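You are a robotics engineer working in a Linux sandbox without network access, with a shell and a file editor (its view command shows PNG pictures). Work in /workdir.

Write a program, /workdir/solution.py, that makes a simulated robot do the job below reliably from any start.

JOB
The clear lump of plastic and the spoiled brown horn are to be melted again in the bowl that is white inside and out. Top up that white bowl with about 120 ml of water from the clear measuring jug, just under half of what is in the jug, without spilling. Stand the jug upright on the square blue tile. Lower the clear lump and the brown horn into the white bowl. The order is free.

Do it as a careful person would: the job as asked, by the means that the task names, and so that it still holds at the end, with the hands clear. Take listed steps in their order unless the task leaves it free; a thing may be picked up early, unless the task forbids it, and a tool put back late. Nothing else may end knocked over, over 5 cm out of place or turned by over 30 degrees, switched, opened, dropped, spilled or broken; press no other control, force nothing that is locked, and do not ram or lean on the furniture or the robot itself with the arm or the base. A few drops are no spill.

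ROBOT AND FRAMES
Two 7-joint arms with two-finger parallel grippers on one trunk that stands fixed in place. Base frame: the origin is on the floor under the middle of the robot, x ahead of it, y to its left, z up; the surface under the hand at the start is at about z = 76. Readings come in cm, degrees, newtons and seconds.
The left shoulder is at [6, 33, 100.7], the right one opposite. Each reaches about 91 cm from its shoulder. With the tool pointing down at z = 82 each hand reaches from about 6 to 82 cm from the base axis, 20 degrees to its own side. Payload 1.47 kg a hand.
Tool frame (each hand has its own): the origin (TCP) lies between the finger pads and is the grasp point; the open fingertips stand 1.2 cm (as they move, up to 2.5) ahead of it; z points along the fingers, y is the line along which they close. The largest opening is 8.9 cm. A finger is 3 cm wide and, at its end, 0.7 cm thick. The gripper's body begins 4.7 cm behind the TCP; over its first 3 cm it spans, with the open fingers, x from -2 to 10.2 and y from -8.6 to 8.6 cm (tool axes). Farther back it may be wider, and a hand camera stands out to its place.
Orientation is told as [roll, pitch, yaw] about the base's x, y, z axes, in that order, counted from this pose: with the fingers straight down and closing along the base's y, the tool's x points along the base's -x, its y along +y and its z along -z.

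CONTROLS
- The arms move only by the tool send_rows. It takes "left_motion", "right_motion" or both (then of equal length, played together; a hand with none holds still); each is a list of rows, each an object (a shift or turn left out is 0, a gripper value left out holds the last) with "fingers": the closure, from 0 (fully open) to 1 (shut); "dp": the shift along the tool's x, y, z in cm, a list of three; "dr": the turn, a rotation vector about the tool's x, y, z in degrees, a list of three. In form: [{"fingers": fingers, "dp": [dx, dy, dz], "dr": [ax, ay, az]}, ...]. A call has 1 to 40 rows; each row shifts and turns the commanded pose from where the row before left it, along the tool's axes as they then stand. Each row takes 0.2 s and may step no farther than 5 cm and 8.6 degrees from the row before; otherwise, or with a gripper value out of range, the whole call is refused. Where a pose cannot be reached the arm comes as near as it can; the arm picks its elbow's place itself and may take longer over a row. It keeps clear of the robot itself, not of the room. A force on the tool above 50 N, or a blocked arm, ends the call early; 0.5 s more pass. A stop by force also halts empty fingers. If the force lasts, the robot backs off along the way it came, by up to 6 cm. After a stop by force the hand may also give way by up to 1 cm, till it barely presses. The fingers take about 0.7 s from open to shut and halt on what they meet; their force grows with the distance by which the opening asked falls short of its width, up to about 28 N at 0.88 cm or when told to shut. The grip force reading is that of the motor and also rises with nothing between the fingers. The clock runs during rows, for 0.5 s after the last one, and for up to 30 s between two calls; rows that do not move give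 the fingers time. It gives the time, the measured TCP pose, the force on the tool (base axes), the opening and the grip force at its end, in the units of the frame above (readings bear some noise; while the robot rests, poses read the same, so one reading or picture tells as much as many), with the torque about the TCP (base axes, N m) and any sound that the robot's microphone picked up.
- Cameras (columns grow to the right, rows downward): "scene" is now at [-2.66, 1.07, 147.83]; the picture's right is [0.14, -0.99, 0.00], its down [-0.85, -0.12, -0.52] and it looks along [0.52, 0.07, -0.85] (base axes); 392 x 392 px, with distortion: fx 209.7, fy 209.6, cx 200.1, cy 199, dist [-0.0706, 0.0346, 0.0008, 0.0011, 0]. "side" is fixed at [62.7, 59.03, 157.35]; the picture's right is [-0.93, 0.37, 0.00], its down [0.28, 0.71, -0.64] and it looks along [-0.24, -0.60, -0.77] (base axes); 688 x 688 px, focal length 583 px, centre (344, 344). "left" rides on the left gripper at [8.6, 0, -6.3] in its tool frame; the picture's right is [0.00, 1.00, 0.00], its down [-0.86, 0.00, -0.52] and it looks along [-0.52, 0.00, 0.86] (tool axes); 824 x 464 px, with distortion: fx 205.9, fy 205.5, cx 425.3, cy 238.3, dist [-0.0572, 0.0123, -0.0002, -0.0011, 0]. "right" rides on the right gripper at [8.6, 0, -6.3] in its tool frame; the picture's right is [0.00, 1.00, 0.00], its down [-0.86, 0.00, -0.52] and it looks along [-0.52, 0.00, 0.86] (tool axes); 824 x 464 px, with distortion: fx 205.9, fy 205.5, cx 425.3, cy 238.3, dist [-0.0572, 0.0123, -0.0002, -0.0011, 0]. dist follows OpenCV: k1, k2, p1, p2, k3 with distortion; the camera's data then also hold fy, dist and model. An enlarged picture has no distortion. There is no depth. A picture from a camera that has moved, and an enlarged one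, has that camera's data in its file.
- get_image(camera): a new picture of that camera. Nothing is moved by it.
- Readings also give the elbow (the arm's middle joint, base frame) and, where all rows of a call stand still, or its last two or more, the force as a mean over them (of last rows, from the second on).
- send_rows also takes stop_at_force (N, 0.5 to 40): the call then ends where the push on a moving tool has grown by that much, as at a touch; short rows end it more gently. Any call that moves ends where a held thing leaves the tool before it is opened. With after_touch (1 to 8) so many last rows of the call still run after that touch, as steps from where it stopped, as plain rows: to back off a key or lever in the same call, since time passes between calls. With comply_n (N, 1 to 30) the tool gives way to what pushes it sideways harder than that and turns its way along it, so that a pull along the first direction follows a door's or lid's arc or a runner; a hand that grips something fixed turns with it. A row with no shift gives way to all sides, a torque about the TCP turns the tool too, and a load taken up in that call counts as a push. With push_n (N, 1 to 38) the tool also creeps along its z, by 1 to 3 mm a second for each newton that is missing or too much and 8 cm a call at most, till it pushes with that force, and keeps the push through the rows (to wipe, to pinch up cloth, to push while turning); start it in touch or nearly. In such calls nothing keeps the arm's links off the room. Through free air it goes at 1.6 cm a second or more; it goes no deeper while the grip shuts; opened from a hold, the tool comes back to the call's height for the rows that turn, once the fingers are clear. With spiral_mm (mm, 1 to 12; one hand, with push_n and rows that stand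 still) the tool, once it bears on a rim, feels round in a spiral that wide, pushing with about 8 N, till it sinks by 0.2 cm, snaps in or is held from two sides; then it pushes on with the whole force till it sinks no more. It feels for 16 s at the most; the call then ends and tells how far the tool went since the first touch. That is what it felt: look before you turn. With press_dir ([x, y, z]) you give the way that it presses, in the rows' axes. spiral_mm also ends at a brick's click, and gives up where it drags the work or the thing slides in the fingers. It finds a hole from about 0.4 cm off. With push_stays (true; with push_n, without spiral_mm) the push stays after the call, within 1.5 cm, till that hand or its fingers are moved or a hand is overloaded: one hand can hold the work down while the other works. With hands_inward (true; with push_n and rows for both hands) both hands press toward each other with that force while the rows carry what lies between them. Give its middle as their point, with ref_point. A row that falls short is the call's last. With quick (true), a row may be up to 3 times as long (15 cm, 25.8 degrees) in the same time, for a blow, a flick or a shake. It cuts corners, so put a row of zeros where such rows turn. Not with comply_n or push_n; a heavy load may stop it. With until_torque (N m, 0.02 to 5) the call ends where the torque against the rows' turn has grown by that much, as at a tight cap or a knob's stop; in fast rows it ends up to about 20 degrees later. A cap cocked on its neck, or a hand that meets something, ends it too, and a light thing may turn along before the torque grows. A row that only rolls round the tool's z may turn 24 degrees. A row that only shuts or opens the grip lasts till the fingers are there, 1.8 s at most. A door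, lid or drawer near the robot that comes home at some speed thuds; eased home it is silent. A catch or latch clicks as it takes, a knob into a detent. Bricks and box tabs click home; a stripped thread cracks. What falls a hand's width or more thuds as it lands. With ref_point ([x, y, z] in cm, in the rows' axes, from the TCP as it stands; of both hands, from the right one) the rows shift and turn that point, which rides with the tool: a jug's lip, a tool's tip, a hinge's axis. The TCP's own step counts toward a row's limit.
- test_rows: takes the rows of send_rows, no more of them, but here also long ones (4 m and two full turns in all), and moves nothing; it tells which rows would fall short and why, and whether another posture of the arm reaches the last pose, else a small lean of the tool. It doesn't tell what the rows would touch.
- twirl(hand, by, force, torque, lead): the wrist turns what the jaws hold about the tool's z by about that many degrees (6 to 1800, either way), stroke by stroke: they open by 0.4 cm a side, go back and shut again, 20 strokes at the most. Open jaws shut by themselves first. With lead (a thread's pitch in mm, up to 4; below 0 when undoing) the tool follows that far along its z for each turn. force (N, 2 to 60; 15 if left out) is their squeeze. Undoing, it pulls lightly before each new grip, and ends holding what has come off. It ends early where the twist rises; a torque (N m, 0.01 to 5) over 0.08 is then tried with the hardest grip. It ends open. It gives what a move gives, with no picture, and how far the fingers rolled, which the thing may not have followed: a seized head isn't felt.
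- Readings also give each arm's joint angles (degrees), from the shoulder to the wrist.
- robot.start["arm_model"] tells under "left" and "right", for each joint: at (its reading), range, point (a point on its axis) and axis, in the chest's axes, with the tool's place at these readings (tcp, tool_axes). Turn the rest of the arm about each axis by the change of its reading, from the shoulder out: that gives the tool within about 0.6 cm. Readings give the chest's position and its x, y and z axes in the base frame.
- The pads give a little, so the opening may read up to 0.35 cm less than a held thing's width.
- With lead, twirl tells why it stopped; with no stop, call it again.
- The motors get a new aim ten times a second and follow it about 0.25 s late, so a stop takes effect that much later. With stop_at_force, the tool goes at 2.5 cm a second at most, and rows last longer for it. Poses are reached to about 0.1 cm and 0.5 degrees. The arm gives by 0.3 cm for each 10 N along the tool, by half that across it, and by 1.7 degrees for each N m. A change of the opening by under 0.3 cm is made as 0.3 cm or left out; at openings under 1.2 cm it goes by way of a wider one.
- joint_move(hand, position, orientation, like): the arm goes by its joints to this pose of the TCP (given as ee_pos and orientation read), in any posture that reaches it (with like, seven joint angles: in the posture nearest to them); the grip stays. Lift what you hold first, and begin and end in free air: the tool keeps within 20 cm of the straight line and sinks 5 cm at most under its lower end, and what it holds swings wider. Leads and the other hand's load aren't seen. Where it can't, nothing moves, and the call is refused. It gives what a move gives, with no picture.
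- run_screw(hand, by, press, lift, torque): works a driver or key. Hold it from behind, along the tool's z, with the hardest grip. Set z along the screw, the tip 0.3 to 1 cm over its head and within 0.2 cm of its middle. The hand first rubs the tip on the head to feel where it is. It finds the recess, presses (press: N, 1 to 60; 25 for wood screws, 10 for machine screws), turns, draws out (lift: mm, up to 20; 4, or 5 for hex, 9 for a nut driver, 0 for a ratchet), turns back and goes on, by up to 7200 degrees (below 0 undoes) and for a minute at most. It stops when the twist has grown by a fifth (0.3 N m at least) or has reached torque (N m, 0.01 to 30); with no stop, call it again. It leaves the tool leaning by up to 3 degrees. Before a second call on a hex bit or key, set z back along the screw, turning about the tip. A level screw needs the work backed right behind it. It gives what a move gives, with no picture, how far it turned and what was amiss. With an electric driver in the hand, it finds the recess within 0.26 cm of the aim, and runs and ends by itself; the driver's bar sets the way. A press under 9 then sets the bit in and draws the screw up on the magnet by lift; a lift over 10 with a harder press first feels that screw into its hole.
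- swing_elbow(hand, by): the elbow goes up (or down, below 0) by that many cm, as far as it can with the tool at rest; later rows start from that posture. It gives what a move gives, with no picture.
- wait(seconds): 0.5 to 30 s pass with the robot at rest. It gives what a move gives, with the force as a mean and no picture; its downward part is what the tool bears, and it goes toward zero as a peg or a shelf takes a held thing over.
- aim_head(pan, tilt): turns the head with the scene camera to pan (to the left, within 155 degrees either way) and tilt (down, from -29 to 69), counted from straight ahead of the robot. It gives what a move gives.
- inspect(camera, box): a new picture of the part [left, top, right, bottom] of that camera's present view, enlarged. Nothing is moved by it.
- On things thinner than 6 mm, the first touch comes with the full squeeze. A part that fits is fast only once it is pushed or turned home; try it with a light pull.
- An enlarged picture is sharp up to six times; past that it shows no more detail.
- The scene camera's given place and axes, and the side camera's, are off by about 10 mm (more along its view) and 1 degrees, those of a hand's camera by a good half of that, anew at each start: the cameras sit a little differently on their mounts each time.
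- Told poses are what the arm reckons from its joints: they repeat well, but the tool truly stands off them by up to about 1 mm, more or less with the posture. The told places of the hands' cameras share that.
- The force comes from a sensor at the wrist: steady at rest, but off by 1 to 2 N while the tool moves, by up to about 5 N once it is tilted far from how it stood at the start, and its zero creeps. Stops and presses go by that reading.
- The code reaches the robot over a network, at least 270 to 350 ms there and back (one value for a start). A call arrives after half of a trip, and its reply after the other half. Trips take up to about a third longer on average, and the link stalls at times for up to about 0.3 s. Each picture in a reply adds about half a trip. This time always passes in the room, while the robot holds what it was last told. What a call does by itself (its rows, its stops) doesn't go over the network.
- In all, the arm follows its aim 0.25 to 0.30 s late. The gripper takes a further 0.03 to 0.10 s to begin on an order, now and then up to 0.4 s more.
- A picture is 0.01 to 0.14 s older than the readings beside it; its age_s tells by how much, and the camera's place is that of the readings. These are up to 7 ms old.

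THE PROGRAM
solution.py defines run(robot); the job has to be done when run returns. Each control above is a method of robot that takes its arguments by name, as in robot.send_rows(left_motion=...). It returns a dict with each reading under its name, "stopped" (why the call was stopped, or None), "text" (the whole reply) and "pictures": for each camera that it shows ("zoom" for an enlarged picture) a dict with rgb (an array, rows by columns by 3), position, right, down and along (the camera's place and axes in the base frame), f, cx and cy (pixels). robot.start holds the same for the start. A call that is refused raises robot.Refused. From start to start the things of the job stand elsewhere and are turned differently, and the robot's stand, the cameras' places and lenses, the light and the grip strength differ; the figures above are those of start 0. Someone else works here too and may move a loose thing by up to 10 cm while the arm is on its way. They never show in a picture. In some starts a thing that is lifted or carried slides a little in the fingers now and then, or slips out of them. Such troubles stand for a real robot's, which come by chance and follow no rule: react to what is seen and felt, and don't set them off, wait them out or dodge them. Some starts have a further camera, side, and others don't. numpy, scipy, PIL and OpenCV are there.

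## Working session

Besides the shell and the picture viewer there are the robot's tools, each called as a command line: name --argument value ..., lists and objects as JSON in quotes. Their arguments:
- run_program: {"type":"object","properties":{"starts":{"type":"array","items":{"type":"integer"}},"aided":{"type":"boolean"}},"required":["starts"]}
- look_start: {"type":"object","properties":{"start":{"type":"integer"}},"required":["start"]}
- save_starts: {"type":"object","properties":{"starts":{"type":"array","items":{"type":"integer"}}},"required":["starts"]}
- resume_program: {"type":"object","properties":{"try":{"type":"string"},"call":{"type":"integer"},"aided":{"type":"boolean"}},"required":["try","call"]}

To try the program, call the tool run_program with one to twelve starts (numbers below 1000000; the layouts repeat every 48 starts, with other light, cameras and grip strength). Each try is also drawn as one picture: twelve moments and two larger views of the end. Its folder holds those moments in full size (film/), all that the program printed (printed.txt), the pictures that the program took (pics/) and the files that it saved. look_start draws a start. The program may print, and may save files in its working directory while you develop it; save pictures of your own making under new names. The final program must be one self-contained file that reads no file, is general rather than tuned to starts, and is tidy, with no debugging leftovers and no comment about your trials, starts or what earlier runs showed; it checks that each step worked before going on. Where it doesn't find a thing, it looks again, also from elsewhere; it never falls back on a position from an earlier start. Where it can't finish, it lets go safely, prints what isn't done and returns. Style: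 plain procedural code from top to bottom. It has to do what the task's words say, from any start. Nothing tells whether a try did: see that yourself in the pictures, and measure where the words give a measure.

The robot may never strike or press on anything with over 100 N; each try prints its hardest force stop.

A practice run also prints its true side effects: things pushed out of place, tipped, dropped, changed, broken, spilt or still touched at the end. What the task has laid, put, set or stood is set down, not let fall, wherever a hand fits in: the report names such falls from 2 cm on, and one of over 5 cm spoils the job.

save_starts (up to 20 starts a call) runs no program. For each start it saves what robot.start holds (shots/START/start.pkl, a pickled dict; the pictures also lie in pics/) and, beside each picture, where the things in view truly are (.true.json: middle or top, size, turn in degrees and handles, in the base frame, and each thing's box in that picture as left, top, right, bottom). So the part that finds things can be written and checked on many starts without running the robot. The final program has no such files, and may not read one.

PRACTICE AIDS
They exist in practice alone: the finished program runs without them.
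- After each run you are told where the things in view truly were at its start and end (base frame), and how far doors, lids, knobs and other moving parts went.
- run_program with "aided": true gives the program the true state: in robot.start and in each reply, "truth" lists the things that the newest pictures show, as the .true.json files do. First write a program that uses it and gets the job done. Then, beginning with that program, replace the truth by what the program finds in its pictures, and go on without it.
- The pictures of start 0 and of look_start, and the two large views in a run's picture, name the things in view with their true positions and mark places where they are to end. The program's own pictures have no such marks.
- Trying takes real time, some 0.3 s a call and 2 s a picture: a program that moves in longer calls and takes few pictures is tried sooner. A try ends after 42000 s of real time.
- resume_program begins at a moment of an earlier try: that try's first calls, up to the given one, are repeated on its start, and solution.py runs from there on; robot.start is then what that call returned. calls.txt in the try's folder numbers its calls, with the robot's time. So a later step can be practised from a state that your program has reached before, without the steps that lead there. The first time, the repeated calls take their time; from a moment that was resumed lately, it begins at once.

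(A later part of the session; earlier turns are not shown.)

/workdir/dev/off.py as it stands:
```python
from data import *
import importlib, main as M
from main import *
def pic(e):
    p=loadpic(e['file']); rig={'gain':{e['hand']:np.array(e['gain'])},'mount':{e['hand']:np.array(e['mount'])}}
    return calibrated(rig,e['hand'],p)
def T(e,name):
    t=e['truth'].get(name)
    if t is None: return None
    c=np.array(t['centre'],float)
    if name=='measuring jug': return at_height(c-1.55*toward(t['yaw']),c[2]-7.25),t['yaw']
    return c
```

run_program --starts '[122,123,125,127,128,129,130,131,144,149,159,162]'

```text
start 122: the program ran to its end; ended at 228 s after 100 calls; force stops 0; side effects: none; picture: runs/030_start122/film.png
truly, at the start (base frame, cm): measuring jug middle [27.0, 23.7, 83.2], turned -57.0 degrees; white bowl middle [54.3, 20.1, 79.3], turned 42.0 degrees; ceramic tile top [35.0, -28.0, 76.7], turned -95.0 degrees; plastic lump middle [36.5, 0.0, 76.5]; painted horn middle [23.8, -27.2, 79.2], turned 77.0 degrees; checked tea towel middle [60.3, 43.3, 77.1], its own corners [[48.9, 51.7, 76.3], [48.7, 50.7, 76.9], [48.1, 50.1, 77.5], [50.0, 52.0, 77.8]], 26% lying open; ceramic tile middle [35.0, -28.0, 76.3], turned -90.0 degrees; green bowl middle [60.7, -7.0, 79.3], turned -90.0 degrees; pellet jar lid middle [82.0, 38.5, 84.2], turned -90.0 degrees
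truly, at the end (base frame, cm): measuring jug middle [36.1, -27.2, 83.9], turned 28.0 degrees; white bowl middle [54.3, 20.1, 79.3], turned 42.0 degrees; ceramic tile top [35.0, -28.0, 76.7], turned -95.0 degrees; plastic lump middle [55.3, 20.2, 78.1]; painted horn middle [55.1, 16.0, 80.3], turned -145.0 degrees; checked tea towel middle [60.3, 43.3, 77.1], its own corners [[48.9, 51.7, 76.3], [48.7, 50.7, 76.9], [48.1, 50.1, 77.5], [50.0, 52.0, 77.8]], 26% lying open; slotted spoon middle [63.8, 58.5, 77.2], turned 5.0 degrees; thermometer button middle [49.0, -53.4, 77.6], slid to -0.0 (shut 0.0, open 0.2); probe thermometer middle [49.0, -62.0, 76.8], turned -90.0 degrees; heat gun switch middle [56.5, -65.0, 82.2], slid to 0.0 (shut 0.0, open 1.0); spoon middle [56.5, 65.5, 76.9], turned -9.0 degrees; heat gun middle [56.5, -66.2, 78.9], turned 90.0 degrees; pellet jar lid middle [82.0, 38.5, 84.2], turned -90.0 degrees; weighing cup middle [78.5, 49.0, 78.5], turned -90.0 degrees
truly, parts that move: thermometer button slides from 0 (shut) to 2 (open) mm: -0 at the start, -0 to -0 on the way, -0 at the end; heat gun switch slides from 0 (shut) to 10 (open) mm: 0 at the start, 0 to 0 on the way, 0 at the end
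Done, with about 116 ml poured.

start 123: the program ran to its end; ended at 231 s after 102 calls; force stops 0; side effects: none; picture: runs/030_start123/film.png
truly, at the start (base frame, cm): measuring jug middle [37.9, 11.6, 83.2], turned -180.0 degrees; white bowl middle [78.3, 15.1, 79.3], turned 129.0 degrees; ceramic tile top [45.0, -28.0, 76.7], turned -95.0 degrees; plastic lump middle [46.5, 0.0, 76.5]; painted horn middle [46.2, -9.6, 79.2], turned 46.0 degrees; ceramic tile middle [45.0, -28.0, 76.3], turned -90.0 degrees
truly, at the end (base frame, cm): measuring jug middle [46.1, -27.2, 83.9], turned 39.0 degrees; white bowl middle [78.3, 15.1, 79.3], turned 129.0 degrees; ceramic tile top [45.0, -28.0, 76.7], turned -95.0 degrees; plastic lump middle [79.0, 16.2, 78.6]; painted horn middle [77.5, 12.9, 80.0], turned 34.0 degrees; checked tea towel middle [70.3, 43.3, 77.1], its own corners [[58.9, 51.7, 76.3], [58.7, 50.7, 76.9], [58.1, 50.1, 77.5], [60.0, 52.0, 77.8]], 26% lying open; slotted spoon middle [73.8, 58.5, 77.2], turned 5.0 degrees; spoon middle [66.5, 65.5, 76.9], turned -9.0 degrees; thermometer button middle [59.0, -53.4, 77.6], slid to -0.0 (shut 0.0, open 0.2)
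truly, parts that move: thermometer button slides from 0 (shut) to 2 (open) mm: -0 at the start, -0 to -0 on the way, -0 at the end; dial turns from 0 (shut) to 355 (open) degrees: 0 at the start, 0 to 0 on the way, 0 at the end
Leaving the lump for now: the hand has no room round the lump.
Done, with about 125 ml poured.

start 125: the program ran to its end; ended at 259 s after 115 calls; force stops 0; side effects: none; picture: runs/030_start125/film.png
truly, at the start (base frame, cm): measuring jug middle [32.5, 36.4, 83.2], turned 33.0 degrees; white bowl middle [66.5, 22.3, 79.3], turned 159.0 degrees; ceramic tile top [35.0, -28.0, 76.7], turned -95.0 degrees; plastic lump middle [36.5, 0.0, 76.5]; painted horn middle [42.0, 9.7, 79.2], turned -133.0 degrees; checked tea towel middle [60.3, 43.3, 77.1], its own corners [[48.9, 51.7, 76.3], [48.7, 50.7, 76.9], [48.1, 50.1, 77.5], [50.0, 52.0, 77.8]], 26% lying open; slotted spoon middle [63.8, 58.5, 77.2], turned 5.0 degrees; pellet jar lid middle [82.0, 38.5, 84.2], turned -90.0 degrees; spoon middle [56.5, 65.5, 76.9], turned -9.0 degrees; weighing cup middle [78.5, 49.0, 78.5], turned -90.0 degrees; pellet jar middle [82.0, 38.5, 80.2], turned -90.0 degrees
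truly, at the end (base frame, cm): measuring jug middle [36.6, -27.4, 83.9], turned 25.0 degrees; white bowl middle [66.5, 22.3, 79.3], turned 159.0 degrees; ceramic tile top [35.0, -28.0, 76.7], turned -95.0 degrees; plastic lump middle [66.1, 23.3, 77.9]; painted horn middle [67.4, 18.3, 80.3], turned -140.0 degrees; checked tea towel middle [60.3, 43.3, 77.1], its own corners [[48.9, 51.7, 76.3], [48.7, 50.7, 76.9], [48.1, 50.1, 77.5], [50.0, 52.0, 77.8]], 26% lying open; slotted spoon middle [63.8, 58.5, 77.2], turned 5.0 degrees; thermometer button middle [49.0, -53.4, 77.6], slid to -0.0 (shut 0.0, open 0.2); probe thermometer middle [49.0, -62.0, 76.8], turned -90.0 degrees; heat gun switch middle [56.5, -65.0, 82.2], slid to 0.0 (shut 0.0, open 1.0); spoon middle [56.5, 65.5, 76.9], turned -9.0 degrees; heat gun middle [56.5, -66.2, 78.9], turned 90.0 degrees; pellet jar lid middle [82.0, 38.5, 84.2], turned -90.0 degrees; weighing cup middle [78.5, 49.0, 78.5], turned -90.0 degrees
truly, parts that move: thermometer button slides from 0 (shut) to 2 (open) mm: -0 at the start, -0 to -0 on the way, -0 at the end; dial turns from 0 (shut) to 355 (open) degrees: 0 at the start, 0 to 0 on the way, 0 at the end; kitchen scale tare button slides from 0 (shut) to 2 (open) mm: -0 at the start, -0 to -0 on the way, -0 at the end; heat gun switch slides from 0 (shut) to 10 (open) mm: 0 at the start, 0 to 0 on the way, 0 at the end
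Done, with about 116 ml poured.

start 127: the program ran to its end; ended at 237 s after 99 calls; force stops 0; side effects: none; picture: runs/030_start127/film.png
truly, at the start (base frame, cm): measuring jug middle [30.0, 18.9, 83.2], turned 82.0 degrees; white bowl middle [72.4, 13.2, 79.3], turned 155.0 degrees; ceramic tile top [40.0, -33.0, 76.7], turned -95.0 degrees; plastic lump middle [41.5, -5.0, 76.5]; painted horn middle [31.0, -15.7, 79.2], turned 97.0 degrees; ceramic tile middle [40.0, -33.0, 76.3], turned -90.0 degrees; checked tea towel middle [65.3, 38.3, 77.1], its own corners [[53.9, 46.7, 76.3], [53.6, 45.7, 76.9], [53.1, 45.1, 77.5], [55.0, 47.0, 77.8]], 26% lying open
truly, at the end (base frame, cm): measuring jug middle [40.5, -32.0, 83.9], turned 64.0 degrees; white bowl middle [72.4, 13.2, 79.3], turned 155.0 degrees; ceramic tile top [40.0, -33.0, 76.7], turned -95.0 degrees; plastic lump middle [73.3, 16.8, 78.2]; painted horn middle [72.2, 10.9, 80.0], turned -141.0 degrees; checked tea towel middle [65.3, 38.3, 77.1], its own corners [[53.9, 46.7, 76.3], [53.6, 45.7, 76.9], [53.1, 45.1, 77.5], [55.0, 47.0, 77.8]], 26% lying open; slotted spoon middle [68.8, 53.5, 77.2], turned 5.0 degrees; spoon middle [61.5, 60.5, 76.9], turned -9.0 degrees; probe thermometer middle [54.0, -67.0, 76.8], turned -90.0 degrees; ceramic tile middle [40.0, -33.0, 76.3], turned -90.0 degrees; heat gun switch middle [61.5, -70.0, 82.2], slid to 0.0 (shut 0.0, open 1.0)
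truly, parts that move: thermometer button slides from 0 (shut) to 2 (open) mm: -0 at the start, -0 to -0 on the way, -0 at the end; heat gun switch slides from 0 (shut) to 10 (open) mm: 0 at the start, 0 to 0 on the way, 0 at the end; dial turns from 0 (shut) to 355 (open) degrees: 0 at the start, 0 to 0 on the way, 0 at the end; kitchen scale tare button slides from 0 (shut) to 2 (open) mm: -0 at the start, -0 to -0 on the way, -0 at the end
Done, with about 118 ml poured.

start 128: the program ran to its end; ended at 232 s after 103 calls; force stops 0; side effects: none; picture: runs/030_start128/film.png
truly, at the start (base frame, cm): measuring jug middle [41.2, 24.7, 83.2], turned 117.0 degrees; white bowl middle [76.4, 8.6, 79.3], turned 38.0 degrees; ceramic tile top [40.0, -33.0, 76.7], turned -95.0 degrees; plastic lump middle [41.5, -5.0, 76.5]; painted horn middle [32.5, -1.4, 79.2], turned 166.0 degrees; ceramic tile middle [40.0, -33.0, 76.3], turned -90.0 degrees; green bowl middle [65.7, -12.0, 79.3], turned -90.0 degrees
truly, at the end (base frame, cm): measuring jug middle [40.0, -33.2, 83.9], turned 59.0 degrees; white bowl middle [76.4, 8.6, 79.3], turned 38.0 degrees; ceramic tile top [40.0, -33.0, 76.7], turned -95.0 degrees; plastic lump middle [78.2, 11.2, 78.0]; painted horn middle [76.4, 6.1, 80.0], turned -148.0 degrees; checked tea towel middle [65.3, 38.3, 77.1], its own corners [[53.9, 46.7, 76.3], [53.7, 45.7, 76.9], [53.1, 45.1, 77.5], [55.0, 47.0, 77.8]], 26% lying open; slotted spoon middle [68.8, 53.5, 77.2], turned 5.0 degrees; spoon middle [61.5, 60.5, 76.9], turned -9.0 degrees; probe thermometer middle [54.0, -67.0, 76.8], turned -90.0 degrees; ceramic tile middle [40.0, -33.0, 76.3], turned -90.0 degrees; heat gun switch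 middle [61.5, -70.0, 82.2], slid to 0.0 (shut 0.0, open 1.0)
truly, parts that move: thermometer button slides from 0 (shut) to 2 (open) mm: -0 at the start, -0 to -0 on the way, -0 at the end; heat gun switch slides from 0 (shut) to 10 (open) mm: 0 at the start, 0 to 0 on the way, 0 at the end
Done, with about 123 ml poured.

start 129: the program ran to its end; ended at 238 s after 105 calls; force stops 0; side effects: none; picture: runs/030_start129/film.png
truly, at the start (base frame, cm): measuring jug middle [30.2, 13.3, 83.2], turned -142.0 degrees; white bowl middle [69.1, 14.8, 79.3], turned -160.0 degrees; ceramic tile top [35.0, -33.0, 76.7], turned -95.0 degrees; plastic lump middle [36.5, -5.0, 76.5]; painted horn middle [21.8, -24.9, 79.2], turned 68.0 degrees; green bowl middle [60.7, -12.0, 79.3], turned -90.0 degrees; ceramic tile middle [35.0, -33.0, 76.3], turned -90.0 degrees; cutting mat middle [69.0, -4.5, 76.1], turned -90.0 degrees
truly, at the end (base frame, cm): measuring jug middle [35.8, -32.5, 83.9], turned 20.0 degrees; white bowl middle [69.1, 14.8, 79.3], turned -160.0 degrees; ceramic tile top [35.0, -33.0, 76.7], turned -95.0 degrees; plastic lump middle [69.0, 17.1, 78.2]; painted horn middle [68.0, 13.0, 80.0], turned 34.0 degrees; checked tea towel middle [60.3, 38.3, 77.1], its own corners [[48.9, 46.7, 76.3], [48.6, 45.7, 76.9], [48.1, 45.1, 77.5], [50.0, 47.0, 77.8]], 26% lying open; slotted spoon middle [63.8, 53.5, 77.2], turned 5.0 degrees; spoon middle [56.5, 60.5, 76.9], turned -9.0 degrees; thermometer button middle [49.0, -58.4, 77.6], slid to -0.0 (shut 0.0, open 0.2); probe thermometer middle [49.0, -67.0, 76.8], turned -90.0 degrees; heat gun switch middle [56.5, -70.0, 82.2], slid to 0.0 (shut 0.0, open 1.0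); ceramic tile middle [35.0, -33.0, 76.3], turned -90.0 degrees; heat gun middle [56.5, -71.2, 78.9], turned 90.0 degrees; pellet jar lid middle [82.0, 33.5, 84.2], turned -90.0 degrees; weighing cup middle [78.5, 44.0, 78.5], turned -90.0 degrees
truly, parts that move: thermometer button slides from 0 (shut) to 2 (open) mm: -0 at the start, -0 to -0 on the way, -0 at the end; heat gun switch slides from 0 (shut) to 10 (open) mm: 0 at the start, 0 to 0 on the way, 0 at the end; dial turns from 0 (shut) to 355 (open) degrees: 0 at the start, 0 to 0 on the way, 0 at the end; kitchen scale tare button slides from 0 (shut) to 2 (open) mm: -0 at the start, -0 to -0 on the way, -0 at the end
Done, with about 124 ml poured.

start 130: the program ran to its end; ended at 296 s after 131 calls; force stops 0; side effects: none; picture: runs/030_start130/film.png
truly, at the start (base frame, cm): measuring jug middle [35.5, 40.7, 83.2], turned -6.0 degrees; white bowl middle [72.8, 16.2, 79.3], turned 81.0 degrees; ceramic tile top [35.0, -28.0, 76.7], turned -95.0 degrees; plastic lump middle [36.5, 0.0, 76.5]; painted horn middle [29.2, -12.5, 79.2], turned 7.0 degrees; checked tea towel middle [60.3, 43.3, 77.1], its own corners [[48.9, 51.7, 76.3], [48.7, 50.7, 76.9], [48.1, 50.1, 77.5], [50.0, 52.0, 77.8]], 26% lying open; pellet jar lid middle [82.0, 38.5, 84.2], turned -90.0 degrees; slotted spoon middle [63.8, 58.5, 77.2], turned 5.0 degrees; ceramic tile middle [35.0, -28.0, 76.3], turned -90.0 degrees; green bowl middle [60.7, -7.0, 79.3], turned -90.0 degrees; pellet jar middle [82.0, 38.5, 80.2], turned -90.0 degrees
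truly, at the end (base frame, cm): measuring jug middle [36.0, -27.1, 83.9], turned 37.0 degrees; white bowl middle [72.8, 16.1, 79.3], turned 81.0 degrees; ceramic tile top [35.0, -28.0, 76.7], turned -95.0 degrees; plastic lump middle [73.3, 20.0, 78.1]; painted horn middle [74.3, 12.8, 78.9], turned -114.0 degrees; checked tea towel middle [60.3, 43.3, 77.1], its own corners [[48.9, 51.7, 76.3], [48.7, 50.7, 76.9], [48.1, 50.1, 77.5], [50.0, 52.0, 77.8]], 26% lying open; slotted spoon middle [63.8, 58.5, 77.2], turned 5.0 degrees; thermometer button middle [49.0, -53.4, 77.6], slid to -0.0 (shut 0.0, open 0.2); probe thermometer middle [49.0, -62.0, 76.8], turned -90.0 degrees; heat gun switch middle [56.5, -65.0, 82.2], slid to 0.0 (shut 0.0, open 1.0); spoon middle [56.5, 65.5, 76.9], turned -9.0 degrees; heat gun middle [56.5, -66.2, 78.9], turned 90.0 degrees; pellet jar lid middle [82.0, 38.5, 84.2], turned -90.0 degrees; weighing cup middle [78.5, 49.0, 78.5], turned -90.0 degrees
truly, parts that move: thermometer button slides from 0 (shut) to 2 (open) mm: -0 at the start, -0 to -0 on the way, -0 at the end; heat gun switch slides from 0 (shut) to 10 (open) mm: 0 at the start, 0 to 0 on the way, 0 at the end; dial turns from 0 (shut) to 355 (open) degrees: 0 at the start, 0 to 0 on the way, 0 at the end
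The horn slipped out of the fingers.
Done, with about 120 ml poured.

start 131: the program ran to its end; ended at 289 s after 133 calls; force stops 0; side effects: none; picture: runs/030_start131/film.png
truly, at the start (base frame, cm): measuring jug middle [32.8, 25.5, 83.2], turned 98.0 degrees; white bowl middle [72.9, 26.6, 79.3], turned -81.0 degrees; ceramic tile top [40.0, -23.0, 76.7], turned -95.0 degrees; plastic lump middle [41.5, 5.0, 76.5]; painted horn middle [26.0, -9.8, 79.2], turned -159.0 degrees; ceramic tile middle [40.0, -23.0, 76.3], turned -90.0 degrees
truly, at the end (base frame, cm): measuring jug middle [41.5, -22.3, 83.9], turned 28.0 degrees; white bowl middle [72.9, 26.3, 79.3], turned -81.0 degrees; ceramic tile top [40.0, -23.0, 76.7], turned -95.0 degrees; plastic lump middle [73.5, 29.0, 78.2]; painted horn middle [70.9, 24.1, 78.6], turned -80.0 degrees; checked tea towel middle [65.3, 48.3, 77.1], its own corners [[53.9, 56.7, 76.3], [53.7, 55.7, 76.9], [53.1, 55.1, 77.5], [55.0, 57.0, 77.8]], 26% lying open; slotted spoon middle [68.8, 63.5, 77.2], turned 5.0 degrees; thermometer button middle [54.0, -48.4, 77.6], slid to -0.0 (shut 0.0, open 0.2); probe thermometer middle [54.0, -57.0, 76.8], turned -90.0 degrees; heat gun switch middle [61.5, -60.0, 82.2], slid to 0.0 (shut 0.0, open 1.0); spoon middle [61.5, 70.5, 76.9], turned -9.0 degrees
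truly, parts that move: thermometer button slides from 0 (shut) to 2 (open) mm: -0 at the start, -0 to -0 on the way, -0 at the end; heat gun switch slides from 0 (shut) to 10 (open) mm: 0 at the start, 0 to 0 on the way, 0 at the end; dial turns from 0 (shut) to 355 (open) degrees: 0 at the start, 0 to 0 on the way, 0 at the end; kitchen scale tare button slides from 0 (shut) to 2 (open) mm: -0 at the start, -0 to -0 on the way, -0 at the end
Setting the horn down for a new grip.
The horn slipped out of the fingers.
Done, with about 118 ml poured.

start 144: the program ran to its end; ended at 218 s after 99 calls; force stops 0; side effects: none; picture: runs/030_start144/film.png
truly, at the start (base frame, cm): measuring jug middle [35.9, 27.2, 83.2], turned 47.0 degrees; white bowl middle [68.3, 18.8, 79.3], turned -58.0 degrees; ceramic tile top [40.0, -23.0, 76.7], turned -95.0 degrees; plastic lump middle [41.5, 5.0, 76.5]; painted horn middle [39.8, -11.7, 79.2], turned -91.0 degrees; ceramic tile middle [40.0, -23.0, 76.3], turned -90.0 degrees; green bowl middle [65.7, -2.0, 79.3], turned -90.0 degrees
truly, at the end (base frame, cm): measuring jug middle [41.0, -22.5, 83.9], turned 34.0 degrees; white bowl middle [68.3, 18.8, 79.3], turned -58.0 degrees; ceramic tile top [40.0, -23.0, 76.7], turned -95.0 degrees; plastic lump middle [69.5, 20.6, 78.2]; painted horn middle [68.2, 16.3, 80.0], turned -140.0 degrees; checked tea towel middle [65.3, 48.3, 77.1], its own corners [[53.9, 56.7, 76.3], [53.7, 55.7, 76.9], [53.1, 55.1, 77.5], [55.0, 57.0, 77.8]], 26% lying open; slotted spoon middle [68.8, 63.5, 77.2], turned 5.0 degrees; probe thermometer middle [54.0, -57.0, 76.8], turned -90.0 degrees; heat gun switch middle [61.5, -60.0, 82.2], slid to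 0.0 (shut 0.0, open 1.0); spoon middle [61.5, 70.5, 76.9], turned -9.0 degrees
truly, parts that move: thermometer button slides from 0 (shut) to 2 (open) mm: -0 at the start, -0 to -0 on the way, -0 at the end; heat gun switch slides from 0 (shut) to 10 (open) mm: 0 at the start, 0 to 0 on the way, 0 at the end; kitchen scale tare button slides from 0 (shut) to 2 (open) mm: -0 at the start, -0 to -0 on the way, -0 at the end
Done, with about 118 ml poured.

start 149: the program ran to its end; ended at 228 s after 107 calls; force stops 0; side effects: none; picture: runs/030_start149/film.png
truly, at the start (base frame, cm): measuring jug middle [43.9, 24.8, 83.2], turned -98.0 degrees; white bowl middle [76.5, 16.5, 79.3], turned 172.0 degrees; ceramic tile top [40.0, -28.0, 76.7], turned -95.0 degrees; plastic lump middle [41.5, 0.0, 76.5]; painted horn middle [36.7, -10.6, 79.2], turned -22.0 degrees; checked tea towel middle [65.3, 43.3, 77.1], its own corners [[53.9, 51.7, 76.3], [53.7, 50.7, 76.9], [53.1, 50.1, 77.5], [55.0, 52.0, 77.8]], 26% lying open; ceramic tile middle [40.0, -28.0, 76.3], turned -90.0 degrees; green bowl middle [65.7, -7.0, 79.3], turned -90.0 degrees
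truly, at the end (base frame, cm): measuring jug middle [41.2, -27.3, 83.9], turned 28.0 degrees; white bowl middle [76.5, 16.5, 79.3], turned 172.0 degrees; ceramic tile top [40.0, -28.0, 76.7], turned -95.0 degrees; plastic lump middle [77.0, 18.4, 78.5]; painted horn middle [76.7, 14.5, 80.0], turned 39.0 degrees; checked tea towel middle [65.3, 43.3, 77.1], its own corners [[53.9, 51.7, 76.3], [53.7, 50.7, 76.9], [53.1, 50.1, 77.5], [55.0, 52.0, 77.8]], 26% lying open; slotted spoon middle [68.8, 58.5, 77.2], turned 5.0 degrees; thermometer button middle [54.0, -53.4, 77.6], slid to -0.0 (shut 0.0, open 0.2); spoon middle [61.5, 65.5, 76.9], turned -9.0 degrees; probe thermometer middle [54.0, -62.0, 76.8], turned -90.0 degrees; heat gun switch middle [61.5, -65.0, 82.2], slid to 0.0 (shut 0.0, open 1.0)
truly, parts that move: thermometer button slides from 0 (shut) to 2 (open) mm: -0 at the start, -0 to -0 on the way, -0 at the end; heat gun switch slides from 0 (shut) to 10 (open) mm: 0 at the start, 0 to 0 on the way, 0 at the end; dial turns from 0 (shut) to 355 (open) degrees: 0 at the start, 0 to 0 on the way, 0 at the end; kitchen scale tare button slides from 0 (shut) to 2 (open) mm: -0 at the start, -0 to -0 on the way, -0 at the end
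Done, with about 118 ml poured.

start 159: the program ran to its end; ended at 223 s after 98 calls; force stops 0; side effects: none; picture: runs/030_start159/film.png
truly, at the start (base frame, cm): measuring jug middle [40.4, 23.9, 83.2], turned -28.0 degrees; white bowl middle [73.1, 7.8, 79.3], turned -45.0 degrees; ceramic tile top [45.0, -33.0, 76.7], turned -95.0 degrees; plastic lump middle [46.5, -5.0, 76.5]; painted horn middle [44.4, -19.0, 79.2], turned -94.0 degrees; ceramic tile middle [45.0, -33.0, 76.3], turned -90.0 degrees; green bowl middle [70.7, -12.0, 79.3], turned -90.0 degrees
truly, at the end (base frame, cm): measuring jug middle [45.2, -31.8, 83.9], turned 76.0 degrees; white bowl middle [73.1, 7.8, 79.3], turned -45.0 degrees; ceramic tile top [45.0, -33.0, 76.7], turned -95.0 degrees; plastic lump middle [74.3, 11.2, 78.2]; painted horn middle [72.8, 5.4, 80.0], turned -148.0 degrees; checked tea towel middle [70.3, 38.3, 77.1], its own corners [[58.9, 46.7, 76.3], [58.7, 45.7, 76.9], [58.1, 45.1, 77.5], [60.0, 47.0, 77.8]], 26% lying open; slotted spoon middle [73.8, 53.5, 77.2], turned 5.0 degrees; spoon middle [66.5, 60.5, 76.9], turned -9.0 degrees
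truly, parts that move: thermometer button slides from 0 (shut) to 2 (open) mm: -0 at the start, -0 to -0 on the way, -0 at the end; heat gun switch slides from 0 (shut) to 10 (open) mm: 0 at the start, 0 to 0 on the way, 0 at the end
Done, with about 118 ml poured.

start 162: the program ran to its end; ended at 252 s after 105 calls; force stops 0; side effects: none; picture: runs/030_start162/film.png
truly, at the start (base frame, cm): measuring jug middle [42.3, 26.6, 83.2], turned -176.0 degrees; white bowl middle [77.3, 13.1, 79.3], turned -14.0 degrees; ceramic tile top [40.0, -33.0, 76.7], turned -95.0 degrees; plastic lump middle [41.5, -5.0, 76.5]; painted horn middle [29.3, -7.2, 79.2], turned 163.0 degrees; ceramic tile middle [40.0, -33.0, 76.3], turned -90.0 degrees; checked tea towel middle [65.3, 38.3, 77.1], its own corners [[53.9, 46.7, 76.3], [53.7, 45.7, 76.9], [53.1, 45.1, 77.5], [55.0, 47.0, 77.8]], 26% lying open; green bowl middle [65.7, -12.0, 79.3], turned -90.0 degrees
truly, at the end (base frame, cm): measuring jug middle [40.4, -32.3, 83.9], turned 64.0 degrees; white bowl middle [77.3, 13.1, 79.3], turned -14.0 degrees; ceramic tile top [40.0, -33.0, 76.7], turned -95.0 degrees; plastic lump middle [77.3, 14.8, 78.2]; painted horn middle [77.3, 10.3, 80.0], turned -143.0 degrees; checked tea towel middle [65.3, 38.3, 77.1], its own corners [[53.9, 46.7, 76.3], [53.7, 45.7, 76.9], [53.1, 45.1, 77.5], [55.0, 47.0, 77.8]], 26% lying open; slotted spoon middle [68.8, 53.5, 77.2], turned 5.0 degrees; spoon middle [61.5, 60.5, 76.9], turned -9.0 degrees; thermometer button middle [54.0, -58.4, 77.6], slid to -0.0 (shut 0.0, open 0.2); probe thermometer middle [54.0, -67.0, 76.8], turned -90.0 degrees; ceramic tile middle [40.0, -33.0, 76.3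], turned -90.0 degrees; heat gun switch middle [61.5, -70.0, 82.2], slid to 0.0 (shut 0.0, open 1.0)
truly, parts that move: thermometer button slides from 0 (shut) to 2 (open) mm: -0 at the start, -0 to -0 on the way, -0 at the end; heat gun switch slides from 0 (shut) to 10 (open) mm: 0 at the start, 0 to 0 on the way, 0 at the end; dial turns from 0 (shut) to 355 (open) degrees: 0 at the start, 0 to 0 on the way, 0 at the end; kitchen scale tare button slides from 0 (shut) to 2 (open) mm: -0 at the start, -0 to -0 on the way, -0 at the end
Done, with about 125 ml poured.
```

```bash
cd /workdir && md5sum solution.py dev/main.py runs/030_start162/solution.py && cd dev && rm -f /tmp/a.png && sed -i 's/sheet(ims,3)/sheet(ims,4)/; s/abs(p\[.position.\]\[2\]-113)<0.8\]/abs(p["position"][2]-113)<1.6]/' ver.py && timeout 560 python3 ver.py 030
```

```text
4695378d83c18b26cf397f4dff6ad6ee  solution.py
4695378d83c18b26cf397f4dff6ad6ee  dev/main.py
4695378d83c18b26cf397f4dff6ad6ee  runs/030_start162/solution.py
30_start122 levels [2.75, 2.75, 3.39, 3.56, 3.56] ml [0, 90, 114, 114] jug 251 138 gone 113
30_start123 levels [2.4, 2.41, 3.0, 3.18, 3.31, 3.3] ml [1, 85, 110, 128, 127] jug 254 122 gone 132
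30_start125 levels [2.51, 2.51, 3.23, 3.34, 3.33] ml [0, 102, 117, 116] jug 251 132 gone 120
30_start127 levels [2.67, 2.68, 3.3, 3.53, 3.53] ml [1, 89, 121, 121] jug 251 136 gone 115
30_start128 levels [2.51, 2.51, 3.14, 3.31, 3.37, 3.38] ml [0, 89, 113, 121, 123] jug 254 127 gone 127
30_start129 levels [2.51, 2.52, 3.06, 3.31, 3.33, 3.39, 3.4] ml [1, 78, 113, 116, 124, 125] jug 259 125 gone 134
30_start130 levels [2.56, 2.56, 3.19, 3.33, 3.42, 3.41] ml [0, 89, 109, 121, 120] jug 253 133 gone 120
30_start131 levels [2.58, 2.58, 3.3, 3.41, 3.42] ml [0, 102, 117, 118] jug 253 138 gone 115
30_start144 levels [2.54, 2.53, 3.17, 3.37, 3.37] ml [-1, 89, 117, 117] jug 261 138 gone 123
30_start149 levels [2.58, 2.6, 3.24, 3.44, 3.44] ml [3, 93, 121, 121] jug 256 144 gone 112
30_start159 levels [2.52, 2.5, 3.2, 3.34, 3.34] ml [-3, 96, 116, 116] jug 254 135 gone 120
30_start162 levels [2.53, 2.54, 3.07, 3.24, 3.37, 3.44, 3.43] ml [1, 76, 100, 118, 128, 127] jug 250 125 gone 124
```

View /tmp/a.png

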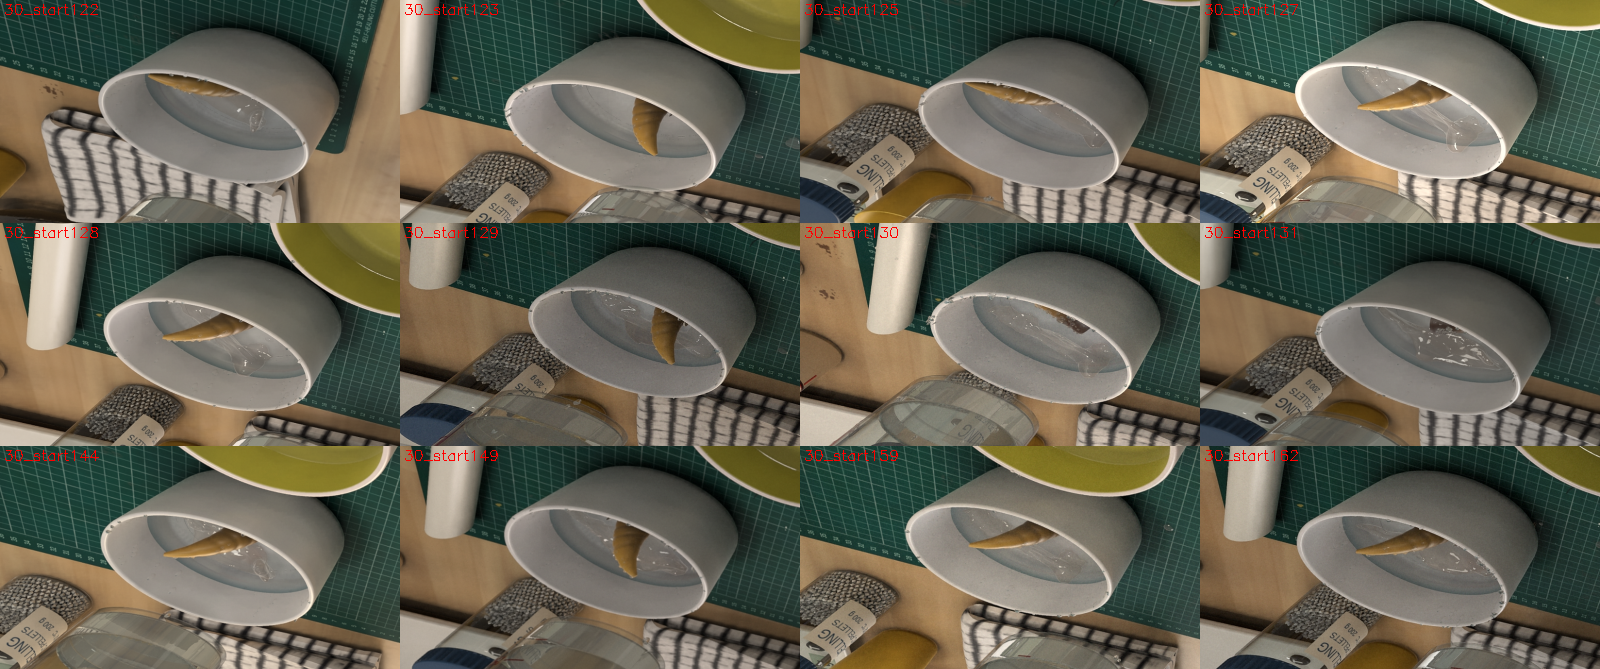

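```bash
cd /workdir && md5sum solution.py runs/030_start162/solution.py && grep -n "#" solution.py | grep -v "# ---" | cut -c1-150
```

```text
4695378d83c18b26cf397f4dff6ad6ee  solution.py
4695378d83c18b26cf397f4dff6ad6ee  runs/030_start162/solution.py
14:# The robot
18:MIRROR = {'left': 1.0, 'right': -1.0}    # the right arm's joints count the other way round
19:WRIST_LENGTH = 24.7                      # from the wrist to the TCP
20:WRIST_REACH = 69.0                       # from the shoulder to the wrist, with a margin
21:TRUNK_ROOM = 24.0                        # how far ahead of the trunk a camera is kept
23:FINGERTIP = 2.4                          # how far the fingertips may stand ahead of the TCP
24:LENS = np.array([8.6, 0.0, -6.3])        # the hand camera in the tool frame
25:DOWN = np.diag([-1.0, 1.0, -1.0])        # the tool's axes at orientation [0, 0, 0]
28:# The table and the things on it
31:WORKPLACE = (np.array([55.0, 5.0, TABLE]), (38.0, 52.0))     # middle and half sizes of what is searched
32:WOOD = np.array([0.2, 0.3])                                  # the top's chroma in a balanced picture
38:JUG_LIP = np.array([-7.05, 0.0, JUG_HEIGHT])                 # jug frame: origin under its axis, x toward the handle
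39:JUG_HOLD = np.array([0.0, 5.65, 12.6])                       # on the wall opposite the scale
41:                      (178.0, 66.5), (240.0, 62.5), (275.0, 60.5)])     # what stays in the jug at a tilt
43:# The job
45:FILLED_ML = 2.1 * POUR_ML                # what the job's words say the jug holds, till its level is read
46:HELD_BACK_ML = 28.0                      # what the first tilt aims short by, as water can't be taken out again
47:DRY_TILT = 55.0                          # a tilt of the jug at which nothing runs out yet
48:CARRY = BOWL_RIM + 3.0                   # height of the carried jug's foot
49:CLEAR = TABLE + 21.0                     # height of the TCP at which the hand passes over everything
51:PINCHED = {'lump': (0.1, 3.0), 'horn': (1.8, 4.2)}           # openings at which these are well held
52:HANG = {'lump': 5.2, 'horn': 7.2}        # how far below the TCP these may hang once they have slid in the fingers
53:EMPTY = 0.03                             # shut fingers read less than this with nothing between them
```

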